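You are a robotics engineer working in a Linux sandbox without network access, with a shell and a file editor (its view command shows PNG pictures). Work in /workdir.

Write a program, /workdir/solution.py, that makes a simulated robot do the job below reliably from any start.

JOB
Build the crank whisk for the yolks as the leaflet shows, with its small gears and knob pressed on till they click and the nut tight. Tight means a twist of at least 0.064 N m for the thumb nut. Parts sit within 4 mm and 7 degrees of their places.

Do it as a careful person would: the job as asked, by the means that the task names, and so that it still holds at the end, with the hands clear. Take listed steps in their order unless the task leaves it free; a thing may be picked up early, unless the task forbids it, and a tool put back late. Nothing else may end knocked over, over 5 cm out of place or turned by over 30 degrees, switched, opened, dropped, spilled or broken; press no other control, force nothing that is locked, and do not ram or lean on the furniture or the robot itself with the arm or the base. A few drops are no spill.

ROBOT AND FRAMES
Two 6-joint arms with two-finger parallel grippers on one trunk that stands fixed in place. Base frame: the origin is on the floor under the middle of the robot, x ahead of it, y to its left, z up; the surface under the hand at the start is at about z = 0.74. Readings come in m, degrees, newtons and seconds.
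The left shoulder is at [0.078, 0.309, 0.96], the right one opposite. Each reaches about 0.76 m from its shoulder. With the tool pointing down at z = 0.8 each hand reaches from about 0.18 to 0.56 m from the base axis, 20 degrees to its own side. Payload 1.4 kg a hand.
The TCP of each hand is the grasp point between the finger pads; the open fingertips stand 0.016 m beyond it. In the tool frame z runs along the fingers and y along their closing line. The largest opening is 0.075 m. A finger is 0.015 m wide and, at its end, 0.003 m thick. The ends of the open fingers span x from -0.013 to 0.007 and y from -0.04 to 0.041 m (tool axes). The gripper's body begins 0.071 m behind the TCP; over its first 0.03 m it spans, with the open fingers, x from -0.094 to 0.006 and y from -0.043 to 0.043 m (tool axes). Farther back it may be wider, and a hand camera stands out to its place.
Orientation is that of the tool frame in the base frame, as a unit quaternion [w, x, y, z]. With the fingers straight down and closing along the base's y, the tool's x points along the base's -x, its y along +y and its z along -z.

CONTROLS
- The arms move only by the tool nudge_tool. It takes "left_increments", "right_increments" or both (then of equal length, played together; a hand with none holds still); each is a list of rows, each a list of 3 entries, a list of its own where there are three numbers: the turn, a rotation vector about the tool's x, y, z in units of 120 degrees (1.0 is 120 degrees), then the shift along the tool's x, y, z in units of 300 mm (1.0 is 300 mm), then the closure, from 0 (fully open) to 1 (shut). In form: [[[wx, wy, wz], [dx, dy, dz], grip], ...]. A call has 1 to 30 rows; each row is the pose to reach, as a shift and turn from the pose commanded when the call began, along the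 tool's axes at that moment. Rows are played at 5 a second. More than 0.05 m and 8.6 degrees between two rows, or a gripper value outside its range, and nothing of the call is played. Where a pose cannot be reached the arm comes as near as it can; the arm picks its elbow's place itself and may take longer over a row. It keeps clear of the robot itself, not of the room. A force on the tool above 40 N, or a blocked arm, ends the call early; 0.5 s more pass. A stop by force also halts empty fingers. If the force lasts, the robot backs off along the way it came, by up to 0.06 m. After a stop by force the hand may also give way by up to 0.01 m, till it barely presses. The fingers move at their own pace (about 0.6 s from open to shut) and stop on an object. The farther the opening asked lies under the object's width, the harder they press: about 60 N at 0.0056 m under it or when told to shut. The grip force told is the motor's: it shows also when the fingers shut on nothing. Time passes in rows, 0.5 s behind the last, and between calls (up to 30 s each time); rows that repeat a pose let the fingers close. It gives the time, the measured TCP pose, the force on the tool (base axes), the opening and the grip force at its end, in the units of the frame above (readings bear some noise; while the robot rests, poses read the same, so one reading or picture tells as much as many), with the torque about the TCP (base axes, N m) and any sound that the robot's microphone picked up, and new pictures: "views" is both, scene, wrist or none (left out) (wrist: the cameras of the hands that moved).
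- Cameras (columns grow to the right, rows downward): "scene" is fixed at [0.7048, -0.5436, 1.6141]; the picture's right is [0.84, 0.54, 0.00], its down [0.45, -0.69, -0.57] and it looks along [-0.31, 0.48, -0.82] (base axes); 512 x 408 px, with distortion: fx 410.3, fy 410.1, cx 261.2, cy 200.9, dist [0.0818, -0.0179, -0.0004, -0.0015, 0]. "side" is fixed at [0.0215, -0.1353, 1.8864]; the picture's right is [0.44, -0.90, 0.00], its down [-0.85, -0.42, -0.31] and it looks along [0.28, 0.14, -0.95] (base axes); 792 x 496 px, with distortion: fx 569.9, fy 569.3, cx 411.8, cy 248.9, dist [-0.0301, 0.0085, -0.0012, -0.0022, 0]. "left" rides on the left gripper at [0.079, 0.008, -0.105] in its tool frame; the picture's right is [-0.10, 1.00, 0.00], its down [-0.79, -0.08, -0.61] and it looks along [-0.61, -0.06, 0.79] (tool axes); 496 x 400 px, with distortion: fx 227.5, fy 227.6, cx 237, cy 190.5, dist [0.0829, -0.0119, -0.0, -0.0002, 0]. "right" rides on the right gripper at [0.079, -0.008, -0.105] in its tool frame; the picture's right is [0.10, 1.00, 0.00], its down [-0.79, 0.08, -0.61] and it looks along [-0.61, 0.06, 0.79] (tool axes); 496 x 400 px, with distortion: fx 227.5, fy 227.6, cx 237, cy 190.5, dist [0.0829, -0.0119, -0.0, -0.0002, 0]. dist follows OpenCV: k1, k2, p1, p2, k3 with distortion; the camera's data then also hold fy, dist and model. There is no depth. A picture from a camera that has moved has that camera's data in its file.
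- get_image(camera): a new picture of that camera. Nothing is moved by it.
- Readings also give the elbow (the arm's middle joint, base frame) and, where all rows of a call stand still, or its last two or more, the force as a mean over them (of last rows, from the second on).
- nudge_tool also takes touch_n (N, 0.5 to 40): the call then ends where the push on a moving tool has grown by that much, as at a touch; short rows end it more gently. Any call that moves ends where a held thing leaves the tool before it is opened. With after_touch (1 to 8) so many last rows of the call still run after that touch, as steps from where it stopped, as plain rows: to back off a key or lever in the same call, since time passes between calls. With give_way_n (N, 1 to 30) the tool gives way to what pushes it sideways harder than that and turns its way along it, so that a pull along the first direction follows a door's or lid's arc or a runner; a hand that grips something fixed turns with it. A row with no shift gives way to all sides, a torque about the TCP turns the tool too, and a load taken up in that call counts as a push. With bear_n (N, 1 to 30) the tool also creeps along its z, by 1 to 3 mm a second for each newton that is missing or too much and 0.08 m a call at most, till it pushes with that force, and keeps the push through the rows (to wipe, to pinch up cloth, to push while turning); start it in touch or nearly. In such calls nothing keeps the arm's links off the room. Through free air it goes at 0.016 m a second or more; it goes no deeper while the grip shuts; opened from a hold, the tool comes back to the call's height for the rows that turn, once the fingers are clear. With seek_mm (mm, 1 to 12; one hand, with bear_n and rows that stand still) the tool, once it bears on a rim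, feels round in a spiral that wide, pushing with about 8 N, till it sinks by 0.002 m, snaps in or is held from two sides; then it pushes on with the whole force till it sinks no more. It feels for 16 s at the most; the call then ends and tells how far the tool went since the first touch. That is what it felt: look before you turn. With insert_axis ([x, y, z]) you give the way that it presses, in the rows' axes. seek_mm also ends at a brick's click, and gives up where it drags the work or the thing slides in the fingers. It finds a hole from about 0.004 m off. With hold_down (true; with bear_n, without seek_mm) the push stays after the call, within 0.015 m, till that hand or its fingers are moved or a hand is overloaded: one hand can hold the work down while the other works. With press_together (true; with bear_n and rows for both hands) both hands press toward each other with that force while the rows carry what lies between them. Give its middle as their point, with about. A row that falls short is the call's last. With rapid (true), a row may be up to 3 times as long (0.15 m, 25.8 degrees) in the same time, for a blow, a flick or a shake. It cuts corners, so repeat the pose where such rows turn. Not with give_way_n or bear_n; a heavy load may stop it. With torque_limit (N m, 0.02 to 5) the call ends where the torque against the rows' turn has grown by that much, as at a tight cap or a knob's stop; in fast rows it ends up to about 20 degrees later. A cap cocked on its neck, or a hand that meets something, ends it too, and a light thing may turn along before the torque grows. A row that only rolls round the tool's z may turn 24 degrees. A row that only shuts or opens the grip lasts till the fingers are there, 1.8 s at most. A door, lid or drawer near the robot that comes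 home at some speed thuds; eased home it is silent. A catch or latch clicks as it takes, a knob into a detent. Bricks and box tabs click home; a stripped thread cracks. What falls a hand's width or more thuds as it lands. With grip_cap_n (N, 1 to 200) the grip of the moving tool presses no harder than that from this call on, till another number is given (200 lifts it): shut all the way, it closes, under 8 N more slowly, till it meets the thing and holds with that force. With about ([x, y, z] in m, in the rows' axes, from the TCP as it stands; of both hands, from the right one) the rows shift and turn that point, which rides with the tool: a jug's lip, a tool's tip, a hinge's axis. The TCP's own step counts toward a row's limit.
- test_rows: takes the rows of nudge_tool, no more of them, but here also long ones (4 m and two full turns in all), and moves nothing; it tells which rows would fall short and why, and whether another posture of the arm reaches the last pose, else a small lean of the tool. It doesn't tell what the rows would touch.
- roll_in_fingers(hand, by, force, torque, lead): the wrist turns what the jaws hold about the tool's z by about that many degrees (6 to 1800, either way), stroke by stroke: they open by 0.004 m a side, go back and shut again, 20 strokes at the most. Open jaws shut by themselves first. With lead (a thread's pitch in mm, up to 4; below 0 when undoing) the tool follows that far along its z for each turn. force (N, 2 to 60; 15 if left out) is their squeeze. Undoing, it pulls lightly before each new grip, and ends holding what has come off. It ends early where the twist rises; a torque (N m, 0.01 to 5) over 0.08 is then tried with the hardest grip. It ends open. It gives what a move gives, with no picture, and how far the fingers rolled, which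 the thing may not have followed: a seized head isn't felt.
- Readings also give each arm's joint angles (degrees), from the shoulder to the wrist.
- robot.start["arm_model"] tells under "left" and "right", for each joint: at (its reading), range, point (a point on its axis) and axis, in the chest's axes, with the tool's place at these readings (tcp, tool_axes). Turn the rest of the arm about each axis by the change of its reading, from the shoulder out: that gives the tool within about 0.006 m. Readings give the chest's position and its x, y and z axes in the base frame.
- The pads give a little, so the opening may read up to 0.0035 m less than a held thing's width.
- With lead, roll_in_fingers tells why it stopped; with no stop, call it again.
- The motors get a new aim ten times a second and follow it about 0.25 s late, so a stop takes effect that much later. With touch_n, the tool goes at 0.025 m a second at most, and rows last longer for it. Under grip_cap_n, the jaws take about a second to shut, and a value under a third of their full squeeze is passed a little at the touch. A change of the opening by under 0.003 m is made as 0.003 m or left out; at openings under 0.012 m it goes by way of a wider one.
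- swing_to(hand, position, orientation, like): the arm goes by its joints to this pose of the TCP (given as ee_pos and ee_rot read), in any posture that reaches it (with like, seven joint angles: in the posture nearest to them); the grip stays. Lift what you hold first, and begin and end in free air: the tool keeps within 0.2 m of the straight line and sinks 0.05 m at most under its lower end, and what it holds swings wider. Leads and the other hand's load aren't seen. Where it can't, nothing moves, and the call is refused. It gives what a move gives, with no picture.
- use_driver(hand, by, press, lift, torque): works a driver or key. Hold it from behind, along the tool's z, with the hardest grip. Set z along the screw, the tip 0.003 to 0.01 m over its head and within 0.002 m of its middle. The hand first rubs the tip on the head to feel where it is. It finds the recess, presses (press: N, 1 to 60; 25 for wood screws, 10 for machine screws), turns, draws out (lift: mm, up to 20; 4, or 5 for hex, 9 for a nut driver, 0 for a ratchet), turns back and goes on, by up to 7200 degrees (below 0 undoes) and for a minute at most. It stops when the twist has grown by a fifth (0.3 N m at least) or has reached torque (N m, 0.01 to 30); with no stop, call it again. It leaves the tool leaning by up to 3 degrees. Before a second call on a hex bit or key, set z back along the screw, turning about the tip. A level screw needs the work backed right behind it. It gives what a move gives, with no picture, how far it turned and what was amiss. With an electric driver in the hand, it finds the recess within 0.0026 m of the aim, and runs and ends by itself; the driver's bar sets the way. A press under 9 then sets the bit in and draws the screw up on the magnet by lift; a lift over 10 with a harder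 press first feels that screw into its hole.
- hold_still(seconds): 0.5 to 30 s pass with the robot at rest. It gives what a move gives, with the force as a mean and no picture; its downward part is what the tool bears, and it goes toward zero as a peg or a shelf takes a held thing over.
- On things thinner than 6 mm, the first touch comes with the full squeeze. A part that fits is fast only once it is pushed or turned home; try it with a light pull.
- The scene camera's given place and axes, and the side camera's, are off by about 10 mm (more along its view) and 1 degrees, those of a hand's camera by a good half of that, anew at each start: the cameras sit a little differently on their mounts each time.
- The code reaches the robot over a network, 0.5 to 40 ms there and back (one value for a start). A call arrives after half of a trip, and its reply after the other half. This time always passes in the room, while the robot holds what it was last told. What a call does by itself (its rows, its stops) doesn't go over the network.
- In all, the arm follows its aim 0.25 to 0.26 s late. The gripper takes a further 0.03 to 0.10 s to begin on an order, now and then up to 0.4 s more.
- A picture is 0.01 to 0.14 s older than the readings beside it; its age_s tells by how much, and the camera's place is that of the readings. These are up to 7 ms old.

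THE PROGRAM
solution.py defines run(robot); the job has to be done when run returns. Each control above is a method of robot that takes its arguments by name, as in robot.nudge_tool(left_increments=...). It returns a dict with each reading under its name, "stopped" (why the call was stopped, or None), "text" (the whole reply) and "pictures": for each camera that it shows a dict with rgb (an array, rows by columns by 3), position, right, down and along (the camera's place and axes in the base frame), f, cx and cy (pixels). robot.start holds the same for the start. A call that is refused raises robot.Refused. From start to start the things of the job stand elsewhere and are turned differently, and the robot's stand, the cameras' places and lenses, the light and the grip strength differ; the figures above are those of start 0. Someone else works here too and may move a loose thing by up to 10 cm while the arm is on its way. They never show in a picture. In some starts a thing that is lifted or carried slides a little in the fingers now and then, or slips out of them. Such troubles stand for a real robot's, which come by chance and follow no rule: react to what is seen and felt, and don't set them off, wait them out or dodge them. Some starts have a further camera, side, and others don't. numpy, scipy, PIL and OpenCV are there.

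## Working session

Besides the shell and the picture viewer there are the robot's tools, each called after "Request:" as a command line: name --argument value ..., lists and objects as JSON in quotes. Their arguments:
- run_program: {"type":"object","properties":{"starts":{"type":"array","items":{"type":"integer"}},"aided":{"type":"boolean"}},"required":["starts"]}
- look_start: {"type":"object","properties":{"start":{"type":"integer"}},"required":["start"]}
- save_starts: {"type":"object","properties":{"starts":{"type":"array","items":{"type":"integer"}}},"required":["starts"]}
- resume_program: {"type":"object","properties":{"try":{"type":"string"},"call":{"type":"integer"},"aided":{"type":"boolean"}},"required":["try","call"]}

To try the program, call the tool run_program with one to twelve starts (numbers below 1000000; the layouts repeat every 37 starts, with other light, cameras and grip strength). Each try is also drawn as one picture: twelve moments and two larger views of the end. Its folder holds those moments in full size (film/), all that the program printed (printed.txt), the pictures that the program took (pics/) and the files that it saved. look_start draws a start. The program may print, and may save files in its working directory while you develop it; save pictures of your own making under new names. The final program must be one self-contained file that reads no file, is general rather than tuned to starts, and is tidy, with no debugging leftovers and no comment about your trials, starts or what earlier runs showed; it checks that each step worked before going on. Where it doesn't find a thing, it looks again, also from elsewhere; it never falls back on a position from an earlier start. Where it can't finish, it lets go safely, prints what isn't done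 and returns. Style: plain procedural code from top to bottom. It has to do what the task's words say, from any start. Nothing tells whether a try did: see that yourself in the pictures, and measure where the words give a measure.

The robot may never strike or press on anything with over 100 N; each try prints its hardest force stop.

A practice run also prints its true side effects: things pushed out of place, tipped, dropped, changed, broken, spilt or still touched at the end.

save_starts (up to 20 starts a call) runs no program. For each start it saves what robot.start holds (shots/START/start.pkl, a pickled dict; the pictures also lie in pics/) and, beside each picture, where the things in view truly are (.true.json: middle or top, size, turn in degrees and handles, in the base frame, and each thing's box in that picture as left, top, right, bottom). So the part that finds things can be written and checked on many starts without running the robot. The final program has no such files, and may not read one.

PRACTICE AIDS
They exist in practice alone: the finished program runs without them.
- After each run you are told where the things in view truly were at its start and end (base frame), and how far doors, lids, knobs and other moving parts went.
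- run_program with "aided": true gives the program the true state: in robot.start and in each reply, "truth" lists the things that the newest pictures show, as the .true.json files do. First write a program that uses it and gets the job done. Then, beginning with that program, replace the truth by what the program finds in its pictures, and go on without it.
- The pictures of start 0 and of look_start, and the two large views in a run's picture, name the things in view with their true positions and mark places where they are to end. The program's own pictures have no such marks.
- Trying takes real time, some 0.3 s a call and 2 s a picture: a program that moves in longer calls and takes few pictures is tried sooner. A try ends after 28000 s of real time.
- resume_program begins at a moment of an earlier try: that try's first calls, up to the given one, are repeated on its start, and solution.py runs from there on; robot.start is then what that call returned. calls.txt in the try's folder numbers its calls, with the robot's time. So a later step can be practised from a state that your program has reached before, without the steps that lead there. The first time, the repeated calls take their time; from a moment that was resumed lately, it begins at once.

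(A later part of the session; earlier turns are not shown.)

```bash
cd /workdir; cat src/g_look.py src/m_job.py
```

```text
# Postures of the left arm, high over the table, that tell the errors of its joints apart.
SURVEY = np.radians([[49, 12, 14, -31, -39, 71], [40, 28, -13, -20, -27, 62], [32, 25, -16, -26, -1, 50],
                     [30, 23, 10, -18, 27, -53], [19, 48, -28, -23, 34, -72], [23, 38, -34, -18, 6, -79],
                     [-9, -30, 39, -30, -11, -89], [-48, 39, -22, -31, 35, -60], [-35, 44, -38, -14, -1, -66],
                     [-30, 38, -16, -19, 31, -76], [-25, 41, -20, -16, 30, -65], [-6, 32, -27, -26, 0, 11],
                     [-17, 17, 10, -21, -31, 74], [-48, 14, 6, -18, 7, 89]])


def view_postures(hand, points, near, far):
    """Random postures in which a hand's camera sees one of the points past its fingers, and the camera's poses."""
    random, count = WORLD["random"], len(points)
    wrist = np.radians(random.uniform((-15, -85, -65, -105), (15, 35, 65, 105), (count, 4)))
    wrist[:, 0] += np.radians(heading((points - shoulder(hand)).T))
    R = Rotation.from_euler("ZYX", wrist[:, :3]).as_matrix() @ turn(wrist[:, 3:] * UP) @ DOWN
    sight = unit(random.uniform((-0.65, -0.4, 1), (-0.17, 0.4, 1), (count, 3))) * random.uniform(near, far, (count, 1))
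    q = rough_joints(hand, frame(R, points - np.einsum("nij,nj->ni", R, sight + camera_mount(hand)[:3, 3])))
    q = q[joint_margin(q) > 5]
    return q, true_tool(hand, q) @ camera_mount(hand, ARMS[hand]["errors"])


def in_picture(hand, cameras, points, gap):
    """For each pose of a hand's camera, which points lie in its picture clear of the fingers and the robot's stand."""
    view, eyes = ARMS[hand]["view"], cameras[:, None, :3, 3]
    own = (points - eyes) @ cameras[:, :3, :3]
    over = (eyes[..., 0] > 0.175) | (np.cross((0.175, 0, 0.86) - eyes, points - eyes)[..., 1] < 0)
    return over * sample(clear_area(dict(view, gap=gap), 8), project(dict(lens=view["lens"], camera=np.eye(4)), own))


def placed_balls(hand, q):
    """Centres and radii of the balls that fill an arm in a posture."""
    balls = hand_balls(ARMS[hand]["gap"])
    centres, radii = arm_balls(hand, q)
    return np.r_[place(true_tool(hand, q), balls[:, :3]), centres], np.r_[balls[:, 3], radii]


def look_past(hand, farthest=1.0):
    """A picture in which what the other arm hides, up to some distance, is left out."""
    view = look(hand)
    centres, radii = placed_balls(OTHER[hand], ARMS[OTHER[hand]]["q"])
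    depths = (centres - view["camera"][:3, 3]) @ view["camera"][:3, 2]
    near = (depths > 0.03) & (np.linalg.norm(centres - view["camera"][:3, 3], axis=1) < farthest)
    sizes = 1.5 + 1.2 * view["lens"]["f"] * radii[near] / depths[near]
    for spot, size in zip(np.round(8 * project(view, centres[near])), np.round(8 * sizes)):
        cv2.circle(view["clear"], (int(spot[0]), int(spot[1])), int(size), 0, -1, shift=3)
    return view


def open_sight(eyes, points, centres, radii):
    """The share of some points that balls do not hide, for each of some eyes."""
    sight = points - eyes[:, None]
    lengths = np.linalg.norm(sight, axis=-1, keepdims=True)
    along = (sight / lengths) @ np.swapaxes(centres - eyes[:, None], 1, 2)
    aside = ((centres - eyes[:, None]) ** 2).sum(-1)[:, None] - along ** 2
    return 1 - ((aside < (1.2 * radii) ** 2) & (along > 0) & (along < lengths)).any(-1).mean(-1)


def viewpoints(hands, points, distance, slope, unlike, subject, beside):
    """The best few hands and postures for seeing some points from about some distance."""
    middle, options = (points.min(0) + points.max(0)) / 2, []
    others = obstacles(subject).data
    others = others[(np.linalg.norm(others - middle, axis=1) < distance) & (others[:, 2] > points[:, 2].min() + 0.01)]
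    others = others[::max(1, len(others) // 300)]
    for hand in hands:
        q, cameras = view_postures(hand, np.tile(middle, (2500, 1)), distance, 1.7 * distance)
        sight = middle - cameras[:, :3, 3]
        length = np.linalg.norm(sight, axis=1)
        merit = distance / length / (1 + ((np.degrees(np.arcsin(-sight[:, 2] / length)) - slope) / 25) ** 2)
        merit *= in_picture(hand, cameras, points, ARMS[hand]["gap"]).mean(1) ** 3
        merit /= 1 + 0.4 * np.linalg.norm((q - ARMS[hand]["q"]) * JOINT_REACH, axis=1)
        if unlike is not None:
            merit *= 0.15 + np.cross(unit(sight * (1, 1, 0)), unit((middle - unlike[:3, 3]) * (1, 1, 0)))[:, 2] ** 2
        for other in beside:
            merit *= np.interp(arms_apart(hand, q, other), (0.015, 0.016, 0.06), (0, 0.7, 1))
        best = np.argsort(-merit)[:min(250, np.count_nonzero(merit))]
        best = best[posture_room(hand, q[best], other=False) > 0.015][:60]
        centres, radii = placed_balls(OTHER[hand], beside[0]) if len(beside) else (np.zeros((0, 3)), np.zeros(0))
        shares = open_sight(cameras[best, :3, 3], points, np.r_[centres, others], np.r_[radii, np.full(len(others), 0.002)])
        options += [(-merit[k] * (0.05 + share) ** 1.5, hand, k, q[k]) for k, share in zip(best, shares)]
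    return [(hand, q) for _, hand, _, q in sorted(options)[:6]]


def peer(hands, points, distance, slope, unlike=None, subject=None, beside=()):
    """Bring the best placed free camera to see some points, and return its hand.

    slope is the wanted angle of the view under the level; unlike is a camera whose view this one
    should cross; beside are postures of the other arm to keep clear of.
    """
    for scale in (1, 1.3, 1.7):
        for hand, q in viewpoints(hands, points, scale * distance, slope, unlike, subject, beside):
            if travel(hand, q, make_way=not len(beside), rest=2):
                return hand
        note("  no view", scale, hands)  #dev
    raise Trouble("no camera can get a view")


def skin_points(kind, pose, count=40):
    return place(pose, SKINS[kind][np.linspace(0, len(SKINS[kind]) - 1, count).astype(int)])


def in_sight(thing, view):
    """The share of a thing that no other known thing hides in a picture."""
    others = obstacles(thing).data
    return open_sight(view["camera"][None, :3, 3], skin_points(thing["kind"], thing["pose"]), others, 0.0015)[0]


def free_hands():
    return [hand for hand in SIDE if ARMS[hand]["held"] is None]


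def close_views(thing, slope=50):
    """Two close pictures of a thing from different sides."""
    points, views = skin_points(thing["kind"], thing["pose"]), []
    distance = 0.15 + 0.45 * np.ptp(SKINS[thing["kind"]], axis=0).max()
    beside = [arm["q"] for arm in ARMS.values() if arm["held"] is not None]
    for _ in range(2):
        hand = peer(free_hands(), points, distance, slope, views[0]["camera"] if views else None, thing, beside)
        views.append(look_past(hand))
    return views


def table_cells(step):
    """Places on the table within reach and in front of the leaflet."""
    cells = shift_grid(1.2, step, [TABLE])
    reach = np.min([np.linalg.norm((cells - shoulder(hand))[:, :2], axis=1) for hand in SIDE], 0)
    keep = on_table(cells, 0.005) & (reach < 0.73)
    for thing in WORLD["things"]:
        if thing["kind"] == "leaflet":
            own = place(inverse(thing["pose"]), cells)
            keep &= (own[:, 2] > 0) | (np.abs(own[:, 0]) > 0.21)
    return cells[keep]


def sweep(cells):
    """Pictures from above all parts that show each of some places twice."""
    WORLD["floor"] = TABLE + 0.09
    options, qualities, chosen, views = [], [], {hand: [] for hand in SIDE}, []
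    for hand in free_hands():
        q, cameras = view_postures(hand, cells[WORLD["random"].integers(len(cells), size=3000)], 0.21, 0.3)
        low = np.flatnonzero(true_tool(hand, q)[:, 2, 3] > TABLE + 0.12)[:500]
        low = low[posture_room(hand, q[low], other=False) > 0.02]
        sight = cells - cameras[low, None, :3, 3]
        length = np.linalg.norm(sight, axis=-1)
        clear = in_picture(hand, cameras[low], cells + 0.01 * UP, 0.075)
        qualities += list(clear * np.minimum(0.28 / length, 1) ** 4 * (sight[..., 2] < -0.5 * length))
        options += [(hand, posture) for posture in q[low]]
    need = np.full(len(cells), 2.0)
    for _ in range(20 if options else 0):
        gains = (np.minimum(qualities, need) * need).sum(1)
        if gains.max() < min(8, 0.15 * len(cells)):
            break
        hand, q = options[gains.argmax()]
        chosen[hand].append(q)
        need = np.maximum(need - qualities[gains.argmax()], 0)
        qualities[gains.argmax()] *= 0
    try:
        for hand, postures in chosen.items():
            while postures:
                nearest = np.linalg.norm((postures - ARMS[hand]["q"]) * JOINT_REACH, axis=1).argmin()
                if travel(hand, postures.pop(nearest), grip=0.0, rest=2):
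                    views.append(look_past(hand))
    finally:
        WORLD["floor"] = TABLE
    return views


def survey():
    """Calibrate both arms on the table's grain, then find the table, the furniture and the parts."""
    views = []
    for hand in ("right", "left"):
        ARMS[hand]["errors"] = ERROR_MEAN.copy()
        swing(OTHER[hand], mirrored(OTHER[hand], PARK))
        for k, q in enumerate(SURVEY):
            swing(hand, mirrored(hand, q), grip=float(k % 2), rest=2)
            views.append(look(hand))
    swing("left", PARK, grip=0.0)
    calibrate(views)
    for hand in SIDE:
        fit_mount(hand, views)
    if calibrate(views) > 1.5:
        raise Trouble("the cameras could not be calibrated")
    for view in views:
        mount = camera_mount(view["hand"], ARMS[view["hand"]]["errors"])
        ARMS[view["hand"]]["view"] = dict(lens=view["lens"], rgb=view["rgb"], tool=np.eye(4), camera=mount)
    find_room(views)
    cells = table_cells(0.03)
    views += sweep(cells)
    misfit = calibrate(views)
    find_room(views)
    keep_survey(views, misfit)  #dev
    find_parts(views, cells.min(0)[:2] - 0.03, cells.max(0)[:2] + 0.03, 0.6, 3)
    for kind in missing_kinds()[:1]:
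        seek(kind)


# The leaflet's steps: each part, the part that bears it, and its seat on that one.
STEPS = [("beater", "bowl", in_mm(*at, 7)) for at in SOCKETS] + [("lid", "bowl", in_mm(0, 0, 78))] \
    + [("small gear", "lid", in_mm(*at, 15.5)) for at in SOCKETS] \
    + [("drive gear", "lid", in_mm(*POST, 15)), ("cover", "lid", in_mm(0, 0, 15)),
       ("crank", "lid", in_mm(*POST, 51.5, CRANK_TURN)), ("nut", "lid", in_mm(*POST, 73.5)),
       ("knob", "crank", in_mm(58.1, 0, 3.3))]
CLICKING = ("small gear", "knob")


def stand_bowl():
    """Find the bowl, and move it if it is not in a good place for the work. Beaters that stand in it ride along."""
    for _ in range(6):
        bowl = loose("bowl")
        views = inspect(bowl)
        if views:
            plan = plan_bowl(bowl) if not bowl.get("shifts") and WORLD["failures"] < 5 else None
            if plan is None:
                bowl["level"] = level_at(bowl["pose"][None, :3, 3])[0]
                for beater, (_, _, seat) in zip(built("beater"), STEPS):
                    beater.update(pose=bowl["pose"] @ seat, level=bowl["level"] + seat[2, 3])
                return
            hand, grasp, pose = plan
            if room_for(bowl, pose):
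                pick(hand, bowl, grasp, views)
                put(hand, pose)
                bowl["shifts"] = 1
    raise Trouble("the bowl is not to be seen")


def give_up_place():
    """Count the bowl as loose again if it is still open and has got too far away to turn the nut in. True if so."""
    bowl = built("bowl")[0]
    post = place(bowl["pose"], np.r_[POST, 0] / 1000)
    if built("lid") or min(reach_of(hand, post) for hand in SIDE) < 0.445:
        return False
    for beater in built("beater"):
        beater["pose"] = shifted(beater["pose"], -UP)
    del bowl["level"]
    bowl["shifts"] = 0
    return True


def seen_seated(thing, base, seat):
    """Whether close pictures show a part right in its seat; it is looked at from new sides while they don't.
    A part that does not show there at all counts as missing again."""
    seen = False
    for _ in range(3):
        if sight_part(thing, base):
            seen = True
            if (np.abs(seat_error(thing, base, seat)) < (3.5, 3, 7, 6)).all():
                return True
    if not seen:
        forget(thing)
        raise Trouble(f"the {thing['kind']} is gone from its seat")
    return False


def place_part(kind, base, seat):
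    """Bring a part into its seat and let it go there."""
    held = [hand for hand in SIDE if ARMS[hand]["held"] is not None]
    if kind == "knob" and not held:
        square("crank", [(0.045, 0, -0.007), (0.035, 0, -0.007)], 0.0075, 10)
    hand = held[0] if held else fetch(kind, base["pose"] @ seat)
    thing = ARMS[hand]["held"]
    line_up(hand, base, seat)
    checkpoint("over " + kind)  #dev
    WORLD["clicked"] = False
    for spread in (0.002, 0.0035):
        aim(hand, base, seat)
        if insert(hand, base, seat, spread) < 3:
            break
    else:
        raise Trouble(f"the {kind} does not go into its seat")
    upright = angle_between(tool(hand)[:3, 2], -UP) < 38
    if kind in CLICKING and not click_home(hand, ARMS[hand]["hold"][:3, 3], 36 if upright else 8):
        raise Trouble(f"the {kind} has missed its seat")
    let_go(hand)
    thing.update(level=base["level"] + seat[2, 3], seat=seat)
    lift(hand, 0.04)


def fit_part(kind, bearer, seat):
    """One step of the leaflet: place a part unless it is there already, press it home if it is to click, and check it."""
    if not built("bowl"):
        stand_bowl()
    base = built(bearer)[0]
    if not any(np.array_equal(thing["seat"], seat) for thing in built(kind)):
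        place_part(kind, base, seat)
    thing = next(thing for thing in built(kind) if np.array_equal(thing["seat"], seat))
    seated = seen_seated(thing, base, seat)
    for _ in range(2):
        if kind in CLICKING and not WORLD["clicked"]:
            tamp(thing)
            seated = seen_seated(thing, base, seat)
    note("check", kind, seated, seat_error(thing, base, seat))  #dev
    if not seated or (kind in CLICKING and not WORLD["clicked"]):
        WORLD["undone"].append(f"the {kind} may not be home")


def back_off(hand):
    """Lift a hand clear of what it may touch. If it has lost a part, returns its kind and where that was."""
    arm, loss = ARMS[hand], None
    play_rows(hand, [arm["aim"]], [arm["grip"]])
    thing = arm["held"]
    if thing is not None and not still_held(hand):
        loss = thing["kind"], spot_of(thing["kind"], tool(hand) @ arm["hold"])
        let_go(hand)
        forget(thing)
    if posture_room(hand, arm["q"][None], other=False)[0] < 0.02:
        lift(hand, 0.05)
    return loss


def recover(trouble):
    """Get the hands free and clear after a step has gone wrong, and look for what was lost."""
    losses = [back_off(hand) for hand in SIDE]
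    if isinstance(trouble, Lost) and (find_whisk() < 0.02 or not give_up_place()) and not built("nut"):
        return
    for hand in SIDE:
        if ARMS[hand]["held"] is not None:
            put_aside(hand)
    for loss in filter(None, losses):
        seek(*loss)
    if "place" in WORLD:
        recheck(WORLD.pop("place"), 0.03, age=60)


def attempt(step, *arguments):
    """Do a step, recovering and trying again where it goes wrong. False if it cannot be done."""
    trouble = None
    for WORLD["failures"] in range(12):
        try:
            if trouble is not None:
                recover(trouble)
            step(*arguments)
            return True
        except Exception as error:
            trouble = error
            note("TROUBLE", error, [l.split(", in ")[-1] for l in traceback.format_exc().split("\n") if "File" in l])  #dev
            if not isinstance(error, Trouble): note("CRASH", traceback.format_exc())  #dev
    WORLD["undone"].append(str(trouble))
    return False


def finish():
    """Leave both hands empty and clear of the work."""
    for hand in ("left", "right", "left"):
        for set_free in (put_aside, put_aside, put_here):
            try:
                back_off(hand)
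                if ARMS[hand]["held"] is not None:
                    set_free(hand)
                park(hand)
                break
            except Exception as error:
                WORLD["undone"].append(str(error))


def run(robot):
    robot = Counted(robot)  #dev
    begin(robot)
    steps = list(STEPS)
    if attempt(survey):
        steps = steps[max(len(built()) - 1, 0):]  #dev
        while steps and (steps[0][0] != "knob" or attempt(screw_down)) and attempt(fit_part, *steps[0]):
            steps.pop(0)
            checkpoint("before " + (steps[0][0] if steps else "end"))  #dev
    if steps:
        WORLD["undone"].append("not fitted: " + ", ".join(step[0] for step in steps))
    else:
        attempt(square, "crank", [(0.0581, 0, 0.026)], 0.0124, 3)
        attempt(square, "cover", [(0, 0.025, 0.025)], 0.017, 3.5)
        attempt(square, "lid", [(-0.118, 0, 0.014), (-0.1, 0, 0.014)], 0.0107, 2)
    finish()
    for line in WORLD["undone"]:
        print("Not done:", line)
    judge()  #dev
```

```bash
cd /workdir; cat src/c_fit.py
```

```text
CELL = 0.0002
MARCH = np.r_[np.arange(0.0008, 0.012, 0.0008), np.arange(0.012, 0.11, 0.002)]


def filled(outline):
    """A polygon drawn into cells, a little smaller than it is, and the corner of these cells."""
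    corner = outline.min(0) - 3 * CELL
    cells = np.zeros(np.ceil((outline.max(0) - corner) / CELL + 4).astype(int)[::-1], np.uint8)
    cv2.fillPoly(cells, [np.round((outline - corner) / CELL).astype(np.int32)], 1)
    return cv2.erode(cells, np.ones((3, 3))) > 0, corner


def revolved(profile, x=0.0, y=0.0, clear=False):
    """A turned shape from (radius, height) in mm, listed up the outside and down the inside."""
    profile = np.array(profile, float) / 1000
    return dict(kind="revolved", profile=profile, at=np.array([x, y, 0]) / 1000, clear=clear,
                cells=filled(np.where(profile == 0, (-2 * CELL, 0), profile)))


def prism(outline, low, high):
    outline = np.array(outline, float) / 1000
    return dict(kind="prism", outline=outline, low=low / 1000, high=high / 1000, clear=False, cells=filled(outline))


def wire(path, radius):
    return dict(kind="wire", path=np.array(path, float) / 1000, radius=radius / 1000, clear=True)


def inside(solids, points):
    """Which points, given in a part's frame, lie in its opaque shapes."""
    found = np.zeros(points.shape[:-1], bool)
    for solid in solids:
        if solid["clear"]:
            continue
        cells, corner = solid["cells"]
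        if solid["kind"] == "revolved":
            u, v = np.hypot(points[..., 0] - solid["at"][0], points[..., 1] - solid["at"][1]), points[..., 2]
            level = True
        else:
            u, v = points[..., 0], points[..., 1]
            level = (points[..., 2] > solid["low"] + CELL) & (points[..., 2] < solid["high"] - CELL)
        column = np.clip((u - corner[0]) / CELL + 0.5, 0, cells.shape[1] - 1).astype(int)
        row = np.clip((v - corner[1]) / CELL + 0.5, 0, cells.shape[0] - 1).astype(int)
        found |= cells[row, column] & level
    return found


def along_lines(starts, ends, spacing):
    """Points spread along line pieces, with their directions."""
    lengths = np.linalg.norm(ends - starts, axis=1)
    counts = np.maximum(np.round(lengths / spacing), 1).astype(int)
    piece = np.repeat(np.arange(len(counts)), counts)
    share = (np.arange(len(piece)) - (np.cumsum(counts) - counts)[piece] + 0.5) / counts[piece]
    return starts[piece] + (ends - starts)[piece] * share[:, None], (ends - starts)[piece] / lengths[piece, None]


def solid_edges(solid, eye, spacing):
    """Creases and contours of a shape as seen from eye: a list of points with their directions."""
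    if solid["kind"] == "prism":
        flat = solid["outline"]
        levels = [np.c_[flat, np.full(len(flat), z)] for z in (solid["low"], solid["high"])]
        sides = unit(np.roll(levels[0], -1, 0) - levels[0])
        sharp = np.cross(np.roll(sides, 1, 0), sides)[:, 2] > 0.7
        return [along_lines(level, np.roll(level, -1, 0), 1.5 * spacing) for level in levels] \
            + [along_lines(levels[0][sharp], levels[1][sharp], 2 * spacing)]
    if solid["kind"] == "wire":
        points, tangents = along_lines(solid["path"][:-1], solid["path"][1:], 3 * spacing)
        across = unit(np.cross(tangents, points - eye)) * solid["radius"]
        return [(points + across, tangents), (points - across, tangents)]
    profile, eye = solid["profile"], eye - solid["at"]
    steps = np.roll(profile, -1, 0) - profile
    normals = unit(steps[:, ::-1] * (1, -1))
    edges = []
    for k, (r, z) in enumerate(profile):
        if r > 0:
            count = int(np.clip(6.3 * r / spacing, 14, 30 + 900 * r))
            angle = np.arange(count) * 2 * np.pi / count
            out = np.stack([np.cos(angle), np.sin(angle), 0 * angle], 1)
            faces = [n[0] * (out @ eye - r) + n[1] * (eye[2] - z) > 0 for n in (normals[k - 1], normals[k])]
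            crease = normals[k - 1] @ normals[k] < 0.8
            out = out[(faces[0] != faces[1]) | (crease & (faces[0] | solid["clear"]))]
            edges.append((solid["at"] + r * out + z * UP, out[:, [1, 0, 2]] * (-1, 1, 0)))
        n = normals[k]
        if n[0] > 0.2 and r > 0:
            cosine = (n[0] * r + n[1] * (z - eye[2])) / (n[0] * np.hypot(eye[0], eye[1]) + 1e-9)
            if abs(cosine) < 0.97:
                angle = np.arctan2(eye[1], eye[0]) + np.arccos(cosine) * np.array([-1, 1])
                out = np.stack([np.cos(angle), np.sin(angle), 0 * angle], 1)
                starts = solid["at"] + r * out + z * UP
                edges.append(along_lines(starts, starts + steps[k, 0] * out + steps[k, 1] * UP, spacing))
    return edges


def part_edges(solids, pose, view, covers=(), spacing=0.0015):
    """The edge points of a part that nothing of itself or of covers hides, with their directions."""
    eye = view["camera"][:3, 3]
    own_eye = place(inverse(pose), eye)
    edges = [edge for solid in solids for edge in solid_edges(solid, own_eye, spacing)]
    points, tangents = (np.concatenate(column) for column in zip(*edges))
    sight = points[:, None] + unit(own_eye - points)[:, None] * MARCH[:, None]
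    hidden = inside(solids, sight).any(1)
    for other, other_pose in covers:
        hidden[~hidden] = inside(other, place(inverse(other_pose) @ pose, sight[~hidden])).any(1)
    return place(pose, points[~hidden]), tangents[~hidden] @ pose[:3, :3].T


def edge_pixels(view, points, tangents):
    """Pixels of edge points and the edges' normals there."""
    spots = project(view, points)
    along = project(view, points + 1e-4 * tangents) - spots
    return spots, unit(along[..., ::-1] * (-1, 1) + 1e-9)


def edge_field(view, blur=0.0):
    """For each pixel its edge's direction, doubled in angle; the length tends to 1 at a clear edge."""
    fields = view.setdefault("fields", {})
    if blur not in fields:
        if blur:
            fields[blur] = cv2.GaussianBlur(edge_field(view), (0, 0), blur)
        else:
            smooth = cv2.GaussianBlur(view["rgb"].astype(np.float32), (0, 0), 0.6)
            level = cv2.GaussianBlur(smooth.mean(-1), (0, 0), 2)[..., None] + 40
            gx, gy = (cv2.Sobel(smooth, -1, a, 1 - a, scale=0.125) / level for a in (1, 0))
            field = np.stack([(gx * gx - gy * gy).mean(-1), (2 * gx * gy).mean(-1)], -1)
            size = (gx * gx + gy * gy).mean(-1, keepdims=True)
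            fields[blur] = field / (size + 0.025 ** 2) * view["clear"][..., None]
    return fields[blur]


def agreement(view, spots, normals, blur=0.0):
    field = sample(edge_field(view, blur), spots)
    nx, ny = normals[..., 0], normals[..., 1]
    return field[..., 0] * (nx * nx - ny * ny) + field[..., 1] * 2 * nx * ny


def support(solids, pose, views, covers=()):
    """How well the pictures show a part's edges at a pose, from 0 to 1."""
    total, count = 0.0, 20.0
    for view in views:
        spots, normals = edge_pixels(view, *part_edges(solids, pose, view, covers))
        total += agreement(view, spots, normals).sum()
        count += sample(view["clear"], spots).sum()
    return total / count


def edge_misses(view, spots, normals, reach):
    """How far along their normals the edges in a picture lie from spots, and how sure that is."""
    offsets = np.arange(-reach - 2, reach + 2.01, 0.25)
    lines = spots[:, None] + normals[:, None] * offsets[:, None]
    along = normals[:, None, ::-1] * (-1, 1)
    colours = sum(sample(view["rgb"], lines + k * along).astype(np.float32) for k in (-1, 0, 1)) / 3
    rise = 4 * gaussian_filter1d(colours, 2.4, 1, order=1)[:, 7:-7]
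    strength = np.sqrt((rise ** 2).mean(-1)) / (colours.mean((1, 2))[:, None] + 40)
    before, middle, after, offsets = strength[:, :-2], strength[:, 1:-1], strength[:, 2:], offsets[8:-8]
    merit = (middle >= before) * (middle > after) * middle / (middle + 0.05) * np.exp(-(offsets / reach) ** 2)
    pick = np.arange(len(spots)), merit.argmax(1)
    bend = np.minimum(before[pick] - 2 * middle[pick] + after[pick], -1e-6)
    miss = offsets[pick[1]] + np.clip(0.125 * (before[pick] - after[pick]) / bend, -0.125, 0.125)
    sure = (merit[pick] > 0) * middle[pick] ** 2 / (middle[pick] ** 2 + 0.03 ** 2)
    return miss, sure * (sample(view["clear"], spots + normals * miss[:, None]) > 0.99)


def fit_pose(solids, pose, views, spread, covers=(), reaches=(4, 3, 2, 1.5, 1.5), expected=None):
    """Draw a part's edges onto those in the pictures.

    spread tells how far (mm and degrees, along and about the axes of the views' frame) it may be from expected.
    """
    expected = pose if expected is None else expected
    prior = np.diag((np.array(spread) * np.r_[[1e-3] * 3, [np.pi / 180] * 3]) ** -2.0)
    for reach in reaches:
        normal, slope = prior.copy(), prior @ twist_between(pose, expected)
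        for view in views:
            points, tangents = part_edges(solids, pose, view, covers)
            spots, normals = edge_pixels(view, points, tangents)
            if len(spots) < 5:
                continue
            miss, sure = edge_misses(view, spots, normals, reach)
            shift = ((project(view, points[:, None] + 1e-5 * np.eye(3)) - spots[:, None]) * normals[:, None]).sum(-1)
            J = np.c_[shift / 1e-5, np.cross(points - pose[:3, 3], shift / 1e-5), normals]
            weight = 2 * sure / (1 + (2.5 * miss / reach) ** 2)
            H, g = J.T @ (J * weight[:, None]), J.T @ (miss * weight)
            shake = H[:6, 6:] @ np.linalg.inv(H[6:, 6:] + np.eye(2) / 0.4 ** 2)
            normal += H[:6, :6] - shake @ H[6:, :6]
            slope += g[:6] - shake @ g[6:]
        pose = nudged(pose, np.linalg.solve(normal, slope))
    return pose


def twist_scores(solids, pose, views, covers=(), spacing=0.003):
    """A function that tells for many small twists of a pose how well the pictures show the part there."""
    seen = []
    for view in views:
        points, tangents = part_edges(solids, pose, view, covers, spacing)
        spots, normals = edge_pixels(view, points, tangents)
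        shift = (project(view, points[:, None] + 1e-3 * np.eye(3)) - spots[:, None]) / 1e-3
        moves = np.concatenate([shift, np.cross((points - pose[:3, 3])[..., None], shift, axis=1)], 1)
        seen.append((view, spots[:, None], normals[:, None], moves))

    def scores(twists, blur):
        total, count = 0.0, 10.0
        for view, spots, normals, moves in seen:
            spots = spots + twists @ moves
            total = total + agreement(view, spots, normals, blur).sum(0)
            count = count + 0.7 * sample(view["clear"], spots).sum(0) + 0.3 * len(spots)
        return total / count

    return scores


def search_pose(solids, poses, views, shifts, blur, covers=()):
    """Try each pose with each shift; returns the best shift of each pose as (score, pose), best first."""
    ranked = []
    for pose in poses:
        scores = twist_scores(solids, pose, views, covers)(np.c_[shifts, 0 * shifts], blur)
        ranked.append((scores.max(), shifted(pose, shifts[scores.argmax()])))
    return sorted(ranked, key=lambda entry: -entry[0])


def hunt_pose(solids, pose, views, spread, covers=(), pivot=None):
    """Narrow a cloud of poses down to the one that the pictures show best."""
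    random = np.random.default_rng(0)
    lever = np.zeros(3) if pivot is None else pose[:3, 3] - pivot
    scale = np.array(spread) * np.r_[[1e-3] * 3, [np.pi / 180] * 3]
    scores = twist_scores(solids, pose, views, covers, 0.002)
    cloud = random.normal(size=(900, 6))
    for blur, keep, step in ((2.0, 60, 0.4), (1.0, 40, 0.25), (1.0, 30, 0.15), (0.0, 20, 0.1), (0.0, 10, 0.05),
                             (0.0, 1, 0)):
        twists = cloud * scale
        twists[:, :3] += np.cross(twists[:, 3:], lever)
        best = np.argsort(0.002 * (cloud ** 2).sum(1) - scores(twists, blur))[:keep]
        cloud = np.r_[cloud[best], cloud[random.choice(best, 300)] + step * random.normal(size=(300, 6))]
    return nudged(pose, twists[best[0]])


def track_pose(solids, pose, views, spread, covers=(), pivot=None):
    """Fit a pose closely; one that lies farther off is taken where the pictures show it clearly better."""
    near, far = (fit_pose(solids, start, views, spread, covers, (3, 2, 1.5, 1.5))
                 for start in (pose, hunt_pose(solids, pose, views, spread, covers, pivot)))
    return far if support(solids, far, views, covers) > 1.06 * support(solids, near, views, covers) else near


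def apparent_pose(solids, pose, view, across, along, covers):
    """Where one picture shows a thing, which may be some mm off across and along the line of sight."""
    sight = unit(pose[:3, 3] - view["camera"][:3, 3])
    side = unit(np.cross(view["camera"][:3, 1], sight))
    axes = frame(np.array([side, np.cross(sight, side), sight]))
    edge_field(view)
    return inverse(axes) @ track_pose(solids, axes @ pose, [dict(view, camera=axes @ view["camera"])],
                                      [across, across, along, 0.1, 0.1, 0.1], [(s, axes @ M) for s, M in covers])


def shift_grid(reach, step, heights=(0.0,)):
    axis = np.arange(-round(reach / step), round(reach / step) + 1) * step
    return np.array([(x, y, z) for x in axis for y in axis for z in heights if np.hypot(x, y) <= reach + step / 2])
```

```bash
cd /workdir; cat src/i_carry.py src/e_space.py
```

```text
def forget(thing):
    WORLD["things"][:] = [other for other in WORLD["things"] if other is not thing]


def seek(kind, around=None):
    """Search for a missing part, and any others: first near a place, if one is given, then all over the table."""
    for radius, least in ((0.17, 0.75), (2, 0.7), (2, 0.2))[around is None:]:
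        cells = table_cells(0.03)
        if radius < 1:
            cells = cells[np.linalg.norm((cells - around)[:, :2], axis=1) < radius]
        if kind in missing_kinds() and len(cells) and WORLD["sweeps"] < 12:
            WORLD["sweeps"] += 0.25 if radius < 1 else 1
            find_parts(sweep(cells), cells.min(0)[:2] - 0.03, cells.max(0)[:2] + 0.03, least, 7)
            note("seek", radius, missing_kinds(), WORLD["fits"])  #dev


def inspect(thing):
    """Fit a loose part anew in close pictures, and return these. If it is not there, it is sought instead."""
    kind, spot = thing["kind"], spot_of(thing["kind"], thing["pose"])
    views, covers = close_views(thing), covers_near(spot, thing)
    fits = [polish(kind, thing["pose"], views, covers)]
    if fits[0][0] < 1.3 or len(KINDS[kind]["rests"]) > 1:
        fits.append(locate(kind, views, spot, 0.03 if thing.get("unsettled") else 0.008, KINDS[kind]["rests"], covers))
    score, pose = max(fits, key=lambda fit: fit[0])
    thing.update(pose=pose, trust=score, unsettled=False, seen=WORLD["reply"]["time_s"])
    note("inspect", kind, [round(f[0], 2) for f in fits], "trust", thing["trust"], "moved", 1000 * (spot_of(kind, pose) - spot), "tilt", angle_between(pose[:3, 2], UP))  #dev
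    snap("inspect " + kind, views, [(kind, pose)])  #dev
    if score < max(0.75 - 0.08 * doubts_of(kind, pose), 0.55):
        WORLD["doubted"].append((kind, spot))
        forget(thing)
        seek(kind, spot)
        return None
    return views


def loose_parts():
    held = [id(arm["held"]) for arm in ARMS.values()]
    return [thing for thing in WORLD["things"] if thing["kind"] in KINDS and "level" not in thing and id(thing) not in held]


def recheck(point, reach, but=None, age=150):
    """Look again at the loose parts that may have been moved to within reach of a point, unless they were seen
    less than some seconds ago. True if all lie as known."""
    unmoved = True
    for thing in loose_parts():
        kind, spot = thing["kind"], spot_of(thing["kind"], thing["pose"])
        distance = np.linalg.norm((skin_points(kind, thing["pose"]) - point)[:, :2], axis=1).min()
        if thing is not but and distance < reach + 0.1 and WORLD["reply"]["time_s"] >= thing.get("seen", -age) + age:
            unmoved &= inspect(thing) is not None and np.linalg.norm(spot_of(kind, thing["pose"]) - spot) < 0.008
    return unmoved


def room_for(thing, pose):
    """Whether a place meant for a thing is still as free as it was thought to be."""
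    middle = spot_of(thing["kind"], pose)
    return recheck(middle, np.linalg.norm((skin_points(thing["kind"], pose) - middle)[:, :2], axis=1).max(), thing)


def go_to(hand, goal, **options):
    if not travel(hand, joints_for(hand, goal), **options):
        raise Trouble(f"the {hand} hand finds no way")


def settle(hand, goal, tolerance=0.0006, free=True):
    """Bring the tool exactly to a pose."""
    for _ in range(4):
        if move(hand, goal, free=free)["stopped"]:
            raise Trouble(f"the {hand} hand was stopped: {WORLD['reply']['stopped']}")
        if np.linalg.norm((tool(hand) - goal)[:3, 3]) < tolerance:
            break


def lower(hand, goal, heights, speed=0.006):
    """Go down to a pose by way of some heights over it. False if something holds the tool up."""
    WORLD["place"] = goal[:3, 3]
    for height in heights:
        for extra in (0, 0.002, 0.005):
            if move(hand, shifted(goal, UP * (height - extra)), speed, free=height > 0.005 and not extra)["stopped"]:
                raise Trouble(f"the {hand} hand was stopped: {WORLD['reply']['stopped']}")
            over = tool(hand)[2, 3] - goal[2, 3] - height
            if not 0.0025 < over < 0.01:
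                break
        if over > 0.0025:
            note("held up at", height, 1000 * (tool(hand) - goal)[:3, 3])  #dev
            return False
    return True


def lift(hand, height):
    """Go straight up as far as the arm allows, by height at the most."""
    poses = shifted(np.tile(tool(hand), (8, 1, 1)), np.arange(1, 9)[:, None] * UP * height / 8)
    count = np.cumprod(joint_margin(joints_for(hand, poses)) > 0.5).sum()
    return move(hand, poses[max(count, 1) - 1], 0.01)


def let_go(hand):
    """Open the fingers a little and leave what they held where it is."""
    arm = ARMS[hand]
    thing = arm["held"]
    thing["pose"] = tool(hand) @ arm["hold"]
    unloaded = arm["aim"] - load_lead(hand, arm["q"])
    play_rows(hand, [unloaded] * 5, [arm["grip"]] * 2 + [grip_for(opening(thing["kind"]))] * 3)
    arm["held"] = None


def still_held(hand):
    arm = ARMS[hand]
    width = HANDLING[arm["held"]["kind"]]["width"] / 1000
    return min(0.4 * width - 0.0012, width - 0.006) < arm["gap"] < width + 0.005 and arm["gap"] >= width - 0.0048


def pick(hand, thing, grasp, views):
    """Take a thing with a grasp, after a last look from above it, and lift it."""
    arm, kind = ARMS[hand], thing["kind"]
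    set_grip(hand, grip_for(opening(kind)))
    go_to(hand, shifted(thing["pose"] @ grasp, UP * HOVER), rest=2)
    pose, last, covers = thing["pose"], look_past(hand), covers_near(thing["pose"][:3, 3], thing)
    note("in sight", in_sight(thing, last))  #dev
    if in_sight(thing, last) > 0.5:
        pose = fit_pose(SHAPES[kind], pose, [last] + views, [1, 1, 0.3, 1, 1, 1], covers, (3, 2, 1.5))
        pose = apparent_pose(SHAPES[kind], pose, last, 2.0, 0.3, covers)
        note("hover", kind, shown(kind, pose, [last], covers), 1000 * (pose - thing["pose"])[:3, 3])  #dev
        snap("hover " + kind, [last], [(kind, pose)])  #dev
        if shown(kind, pose, [last], covers) < 0.55:
            raise Trouble(f"the {kind} is no longer where it was")
    thing["unsettled"], goal = True, pose @ grasp
    if not lower(hand, goal, (0.025, 0.008)):
        raise Trouble(f"something is in the way to the {kind}")
    settle(hand, shifted(goal, UP * 0.008), 0.001)
    if not lower(hand, goal, (0,), 0.004):
        raise Trouble(f"the fingers do not get round the {kind}")
    if np.linalg.norm((tool(hand) - goal)[:3, 3] + 0.0005 * UP) > 0.001:
        settle(hand, shifted(goal, -0.0005 * UP), 0.001, False)
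    if np.linalg.norm((tool(hand) - goal)[:3, 3]) > 0.004:
        raise Trouble(f"something pushes the fingers off the {kind}")
    shut_on(hand, HANDLING[kind]["width"] / 1000)
    if np.linalg.norm((tool(hand) - goal)[:3, 3]) > 0.008:
        set_grip(hand, grip_for(opening(kind)))
        raise Trouble(f"the fingers have met something other than the {kind}")
    hold = inverse(tool(hand)) @ pose
    centred = (inverse(grasp) - hold)[1, 3]
    arm.update(held=thing, hold=shifted(hold, (0, centred, 0)))
    note("gripped", kind, "gap", 1000 * arm["gap"], arm["squeeze"], "off", 1000 * (tool(hand) - goal)[:3, 3])  #dev
    if not still_held(hand) or lift(hand, HOVER)["stopped"] or not still_held(hand):
        raise Trouble(f"the {kind} is not in the fingers")


def carry_goal(hand, pose, rise):
    """The cost and the pose of the best way for the tool to lower what it holds into a pose."""
    arm = ARMS[hand]
    kind, hold, spins = arm["held"]["kind"], arm["hold"], np.zeros(1)
    if HANDLING[kind]["round"]:
        hold, spins = hold @ frame(yaw_turn(heading(hold[1, :2]) - 90)), np.arange(0, 360, 5)
    goals = levelled(kind, pose) @ frame(turn(np.radians(spins)[:, None] * UP)) @ inverse(hold)
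    costs = with_leeway(pose_costs(hand, goals, opening(kind), rise, obstacles()), 1) + 4 * goals[:, 2, 1] ** 2
    if np.isinf(costs).all():
        q = rough_joints(hand, goals)
        rooms = [joint_margin(q), joint_margin(rough_joints(hand, shifted(goals, UP * rise))) + 1,
                 500 * body_room(hand, q) + 1, 500 * ball_room(*arm_balls(hand, q), obstacles(), 0.01),
                 1000 * hand_room(goals, hand_balls(arm["gap"]), obstacles()) + 2]
        costs = 100 + goals[:, 2, 2] - np.minimum(rooms, 3).min(0) - 0.1 * np.minimum(rooms, 6).sum(0)
    return costs.min(), goals[costs.argmin()]


def put(hand, pose):
    """Set what a hand holds down in a pose."""
    thing, goal = ARMS[hand]["held"], carry_goal(hand, pose, HOVER)[1]
    go_to(hand, shifted(goal, UP * HOVER))
    if lower(hand, goal, (0.02, 0.006)):
        lower(hand, goal, (-0.001,), 0.003)
    note("put", thing["kind"], 1000 * (tool(hand) - goal)[:3, 3], "gap", 1000 * ARMS[hand]["gap"])  #dev
    let_go(hand)
    if 1 < angle_between(pose[:3, 2], UP) < 45:
        thing["pose"] = set_down(thing["kind"], np.eye(3), spot_of(thing["kind"], thing["pose"]))
    lift(hand, HOVER + 0.02)


def put_aside(hand):
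    """Set what a hand holds down in any free place."""
    thing = ARMS[hand]["held"]
    for _ in range(2):
        thing["pose"], options = tool(hand) @ ARMS[hand]["hold"], []
        for rest, releases in resting_places(hand, hand, thing, 4, 0.12):
            as_held = set_down(thing["kind"], thing["pose"][:3, :3], spot_of(thing["kind"], rest))
            releases += [(extra + 3, shifted(pose, UP * 0.005)) for extra, pose in releases] + [(20, as_held)]
            options += [(extra + carry_goal(hand, pose, HOVER)[0], pose) for extra, pose in releases]
        if not options:
            raise Trouble(f"there is no free place for the {thing['kind']}")
        pose = min(options, key=lambda option: option[0])[1]
        try:
            if not free_hands() or room_for(thing, pose):
                break
        except Trouble:
            break
    put(hand, pose)


def put_here(hand):
    """Lower what a hand holds till something bears it, and let it go."""
    arm = ARMS[hand]
    drop = place(tool(hand) @ arm["hold"], SKINS[arm["held"]["kind"]])[:, 2].min() - TABLE
    lower(hand, shifted(tool(hand), -UP * drop), np.arange(0, drop, 0.005)[::-1])
    let_go(hand)
    lift(hand, HOVER)


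def loose(kind):
    """The best known loose part of a kind; it is sought if there is none."""
    for _ in range(2):
        things = [thing for thing in loose_parts() if thing["kind"] == kind]
        if things:
            return max(things, key=lambda thing: thing["trust"] + thing.get("shifts", 0))
        seek(kind)
    raise Trouble(f"no {kind} is to be seen")


def fetch(kind, seat):
    """Take a part so that it can be brought to its seat, by way of handier places if need be. Returns the hand."""
    for _ in range(8):
        thing = loose(kind)
        WORLD["place"] = spot_of(kind, thing["pose"])
        views = inspect(thing)
        if views:
            hand, grasp, release = plan_grasp(thing, seat)
            if release is None:
                pick(hand, thing, grasp, views)
                return hand
            if room_for(thing, release):
                pick(hand, thing, grasp, views)
                put(hand, release)
                thing["shifts"] = thing.get("shifts", 0) + 1
    raise Trouble(f"the {kind} cannot be taken the right way round")


def finger_balls():
    """Balls that fill a finger: x, outward from the pad, z and radius."""
    z, back, thick = FINGER_SECTIONS[::-1].T
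    balls, at = [], 0.0144
    while at > -0.06:
        r = np.interp(at, z, thick) / 2
        first = np.interp(at, z, back) + min(r, 0.001)
        balls += [(x, r, at, r) for x in np.linspace(first, 0.0065 - r, 2 + int((0.0065 - r - first) / max(1.5 * r, 0.003)))]
        at -= max(1.3 * r, 0.003)
    return np.array(balls + [(-0.088, y, -0.062, 0.008) for y in (0.006, 0.018)])


FINGER_BALLS = finger_balls()
HAND_BALLS = np.array([(x, y, -78, 16) for x in (-78, -55, -32, -9) for y in (-44, -22, 0, 22, 44)]
                      + [(-44, 0, z, 35) for z in (-105, -135, -166)]
                      + [(x, 0, -122, 10) for x in (0, 15, 30, 45, 60)]
                      + [(86 + 0.79 * a, y, 0.61 * a - 114, 14) for a in (-11, 0, 11) for y in (-17, 0, 17)]) / 1000
# Balls along the links: the joint that carries each, its place in the upright arm, and its radius.
ARM_BALLS = [(1, (0.08, 0, z), 0.05) for z in (1.03, 1.1, 1.17, 1.224)] \
    + [(2, (x, 0, 1.284), 0.045) for x in (0.08, 0.125, 0.175, 0.225, 0.275, 0.325)] \
    + [(3, (0.33, 0, 1.24), 0.048), (3, (0.389, 0, 1.214), 0.048)]
BULK_BALLS = np.array([(-6, 0, -5, 30), (-25, 0, -40, 52), (-44, 0, -75, 68), (-44, 0, -125, 42), (-44, 0, -166, 42),
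                       (30, 0, -122, 28), (86, 0, -114, 36)]) / 1000
JOINT_REACH = np.array([0.4, 0.4, 0.35, 0.25, 0.2, 0.13])
PARK = np.radians([40, -20, 15, -17, 0, 40])


def mirrored(hand, q):
    side = SIDE[hand]
    return q * (side, 1, 1, 1, side, side)


def hand_balls(gap):
    fingers = [FINGER_BALLS * (1, side, 1, 1) + (0, side * gap / 2, 0, 0) for side in (-1, 1)]
    return np.concatenate(fingers + [HAND_BALLS])


def arm_balls(hand, q):
    """Centres of the links' balls for a stack of postures, and their radii."""
    links = link_frames(hand, q)
    centres = [links[j][..., :3, :3] @ at + links[j][..., :3, 3] for j, at, _ in ARM_BALLS]
    return np.stack(centres, -2), np.array([r for _, _, r in ARM_BALLS])


def bulk_balls(hand, q):
    """A few large balls round a whole arm and what it holds."""
    arm, balls = ARMS[hand], BULK_BALLS
    if arm["held"] is not None:
        points = skin_points(arm["held"]["kind"], arm["hold"], 30)
        balls = np.r_[balls, np.c_[points, np.full(len(points), 0.008)]]
    centres, radii = arm_balls(hand, q)
    M = forward(hand, q)
    ends = balls[:, :3] @ np.swapaxes(M[..., :3, :3], -1, -2) + M[..., None, :3, 3]
    return np.concatenate([centres, ends], -2), np.r_[radii, balls[:, 3]]


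def obstacles(*but):
    """A search tree of the surfaces of all known things but these and the held ones."""
    but = [id(thing) for thing in but + tuple(arm["held"] for arm in ARMS.values())]
    things = [thing for thing in WORLD["things"] if id(thing) not in but]
    key = b"".join(thing["pose"].tobytes() for thing in things)
    trees = WORLD.setdefault("trees", {})
    if key not in trees:
        if len(trees) > 5:
            trees.clear()
        points = [place(thing["pose"], SKINS[thing["kind"]]) for thing in things]
        trees[key] = cKDTree(np.concatenate(points + [np.zeros((1, 3))]), balanced_tree=False, compact_nodes=False)
    return trees[key]


def ball_room(centres, radii, tree, most):
    """The least gap, up to most, between each set of balls and the table, the wall, its shelf and the things."""
    radii, z, wall = 1.15 * radii, centres[..., 2], WORLD["table"][2] - 0.015 - centres[..., 1]
    gaps = np.min([z - WORLD["floor"], wall, 1.32 + 0.6 * wall - z], 0) - radii
    least = np.minimum(gaps.min(-1), most)
    for low, high in ((0.015, 0.06), (0.005, 0.015), (-1, 0.005)):
        sets, group = np.flatnonzero(least > -0.001), (radii > low) & (radii <= high)
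        if group.any() and len(sets):
            gaps = tree.query(centres[sets][:, group], distance_upper_bound=radii[group].max() + most)[0] - radii[group]
            least[sets] = np.minimum(least[sets], gaps.min(-1))
    return least


def hand_room(poses, balls, tree, most=0.012):
    return ball_room(balls[:, :3] @ np.swapaxes(poses[:, :3, :3], 1, 2) + poses[:, None, :3, 3], balls[:, 3], tree, most)


def body_room(hand, q):
    """The gap between a hand and the robot's own stand and upper arm, or between the arm and the robot's mast,
    beyond what the robot keeps free itself."""
    M, balls = forward(hand, q), np.r_[HAND_BALLS, [(-0.006, y, -0.003, 0.019) for y in (-0.025, 0.025)]]
    centres = balls[:, :3] @ np.swapaxes(M[..., :3, :3], -1, -2) + M[..., None, :3, 3]
    links, radii = arm_balls(hand, q)
    stand = np.linalg.norm(np.maximum(np.abs(centres - (0, 0, 0.6)) - (0.165, 0.42, 0.25), 0), axis=-1) - 0.005
    upper = np.linalg.norm(centres[..., None, :] - links[..., None, :4, :], axis=-1).min(-1) - 0.07
    base = np.linalg.norm(centres - shoulder(hand) + 0.02 * UP, axis=-1) - 0.08
    both = np.concatenate([centres, links], -2)
    mast = np.hypot(both[..., 0] + 0.035, both[..., 1]) - 0.07 - 0.1 * (both[..., 2] > 1.38) - np.r_[balls[:, 3], radii]
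    return np.minimum((np.min([stand, upper, base], 0) - balls[:, 3]).min(-1), mast.min(-1))


def arms_apart(hand, q, other=None):
    """The gap between an arm in each of some postures and the other arm."""
    a, ra = bulk_balls(hand, q)
    b, rb = bulk_balls(OTHER[hand], ARMS[OTHER[hand]]["q"] if other is None else other)
    return (np.linalg.norm(a[..., None, :] - b, axis=-1) - ra[:, None] - rb).min((-1, -2))


def posture_room(hand, q, most=0.03, other=True):
    """The free room round an arm and what it holds, in each of some postures."""
    arm, tree = ARMS[hand], obstacles()
    balls = hand_balls(arm["gap"])
    if arm["held"] is not None:
        skin = SKINS[arm["held"]["kind"]]
        skin = place(arm["hold"], skin[::max(1, len(skin) // 250)])
        balls = np.r_[balls, np.c_[skin, np.zeros(len(skin))]]
    room = np.minimum(hand_room(true_tool(hand, q), balls, tree, most), ball_room(*arm_balls(hand, q), tree, most))
    room = np.where(body_room(hand, q) > 0, room, -1)
    return np.minimum(room, arms_apart(hand, q) - 0.005) if other else room


def joint_margin(q):
    """Degrees left to the nearest joint limit."""
    return np.degrees(np.minimum(q - JOINT_LOW, JOINT_HIGH - q).min(-1))


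def rough_joints(hand, poses):
    """A quick guess at joints_for, for many poses."""
    e = ARMS[hand]["errors"]
    R = turn(e[3:6])
    return backward(hand, inverse(frame(R, shoulder(hand) - R @ shoulder(hand) + e[:3])) @ poses) - e[6:12]


def route(hand, goal, count):
    """Postures that lead an arm to goal with room to spare, or None; count tells how many are tried at random.
    A load is kept over the table if it can be."""
    start = ARMS[hand]["q"]
    ends = np.array([start, goal])
    slack, tips = posture_room(hand, ends), forward(hand, ends)[:, :3, 3]
    random = WORLD["random"]
    raised = [q + np.radians([0, -lift, back, lift - back, 0, 0]) for q in (start, goal, (start + goal) / 2)
              for lift, back in ((6, 0), (14, 0), (14, 10), (28, 10), (40, 25))]
    scattered = start + (goal - start) * np.clip(random.uniform(-0.2, 1.2, (count, 1)), 0, 1)
    scattered += np.radians([0, -20, 0, 10, 0, 0] + random.normal(size=(count, 6)) * 18) * random.uniform(0.4, 1.3, (count, 1))
    nodes = np.clip(np.r_[raised, scattered, ARMS[hand]["trail"], [mirrored(hand, PARK)]], JOINT_LOW + 0.05, JOINT_HIGH - 0.05)
    nodes = np.r_[ends, nodes[posture_room(hand, nodes) > 0.015]]
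    lengths = np.linalg.norm((nodes[:, None] - nodes[None]) * JOINT_REACH, axis=-1) + 0.03
    if ARMS[hand]["held"] is not None:
        lengths += 0.4 * ~on_table(forward(hand, nodes)[:, :3, 3], 0.04)
    checked = set()
    for _ in range(400):
        total, before = dijkstra(lengths, indices=0, return_predecessors=True)
        if np.isinf(total[1]):
            return None
        path = [1]
        while path[-1]:
            path.append(before[path[-1]])
        for a, b in set(zip(path, path[1:])) - checked:
            q = np.linspace(nodes[a], nodes[b], 5 + int(np.linalg.norm((nodes[a] - nodes[b]) * JOINT_REACH) / 0.015))
            away = np.linalg.norm(forward(hand, q)[:, None, :3, 3] - tips, axis=-1)
            if (posture_room(hand, q) < np.minimum(0.028, (np.minimum(slack * 0.6, slack) - 0.001 + 0.2 * away).min(1))).any():
                lengths[a, b] = lengths[b, a] = np.inf
                break
            checked.add((a, b))
        else:
            return nodes[path[-2::-1]]
    return None


def park(hand):
    """Bring an arm up and aside. False if it finds no way."""
    goal = mirrored(hand, PARK)
    return np.abs(ARMS[hand]["q"] - goal).max() < 0.1 or any(travel(hand, goal, False) for _ in range(2))


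def travel(hand, goal, make_way=True, **options):
    """Bring an arm to a posture round all obstacles; the other arm makes way if it must. False if there is no way."""
    arm = ARMS[hand]
    way = route(hand, goal, 50) if arms_apart(hand, goal) > (0.05 if make_way else 0.01) else None
    if way is None and make_way and not park(OTHER[hand]) and park(hand):
        park(OTHER[hand])
    if way is None and arms_apart(hand, goal) > 0.01:
        way = route(hand, goal, 120)
    if way is None:
        return False
    arm["trail"] = np.r_[[arm["q"]], way]
    reply = swing(hand, way, **options)
    if reply["stopped"]:
        raise Trouble(f"the {hand} arm was stopped on its way: {reply['stopped']}")
    miss = twist_between(forward(hand, arm["q"]), forward(hand, goal))
    if np.linalg.norm(miss[:3]) > 0.01 and not arm["barred"]:
        note("RESYNC", hand, 1000 * miss[:3], np.degrees(miss[3:]), np.degrees(arm["sag"]))  #dev
        relax(hand)
    return np.linalg.norm(miss[:3]) < 0.02 and np.linalg.norm(miss[3:]) < 0.07
```

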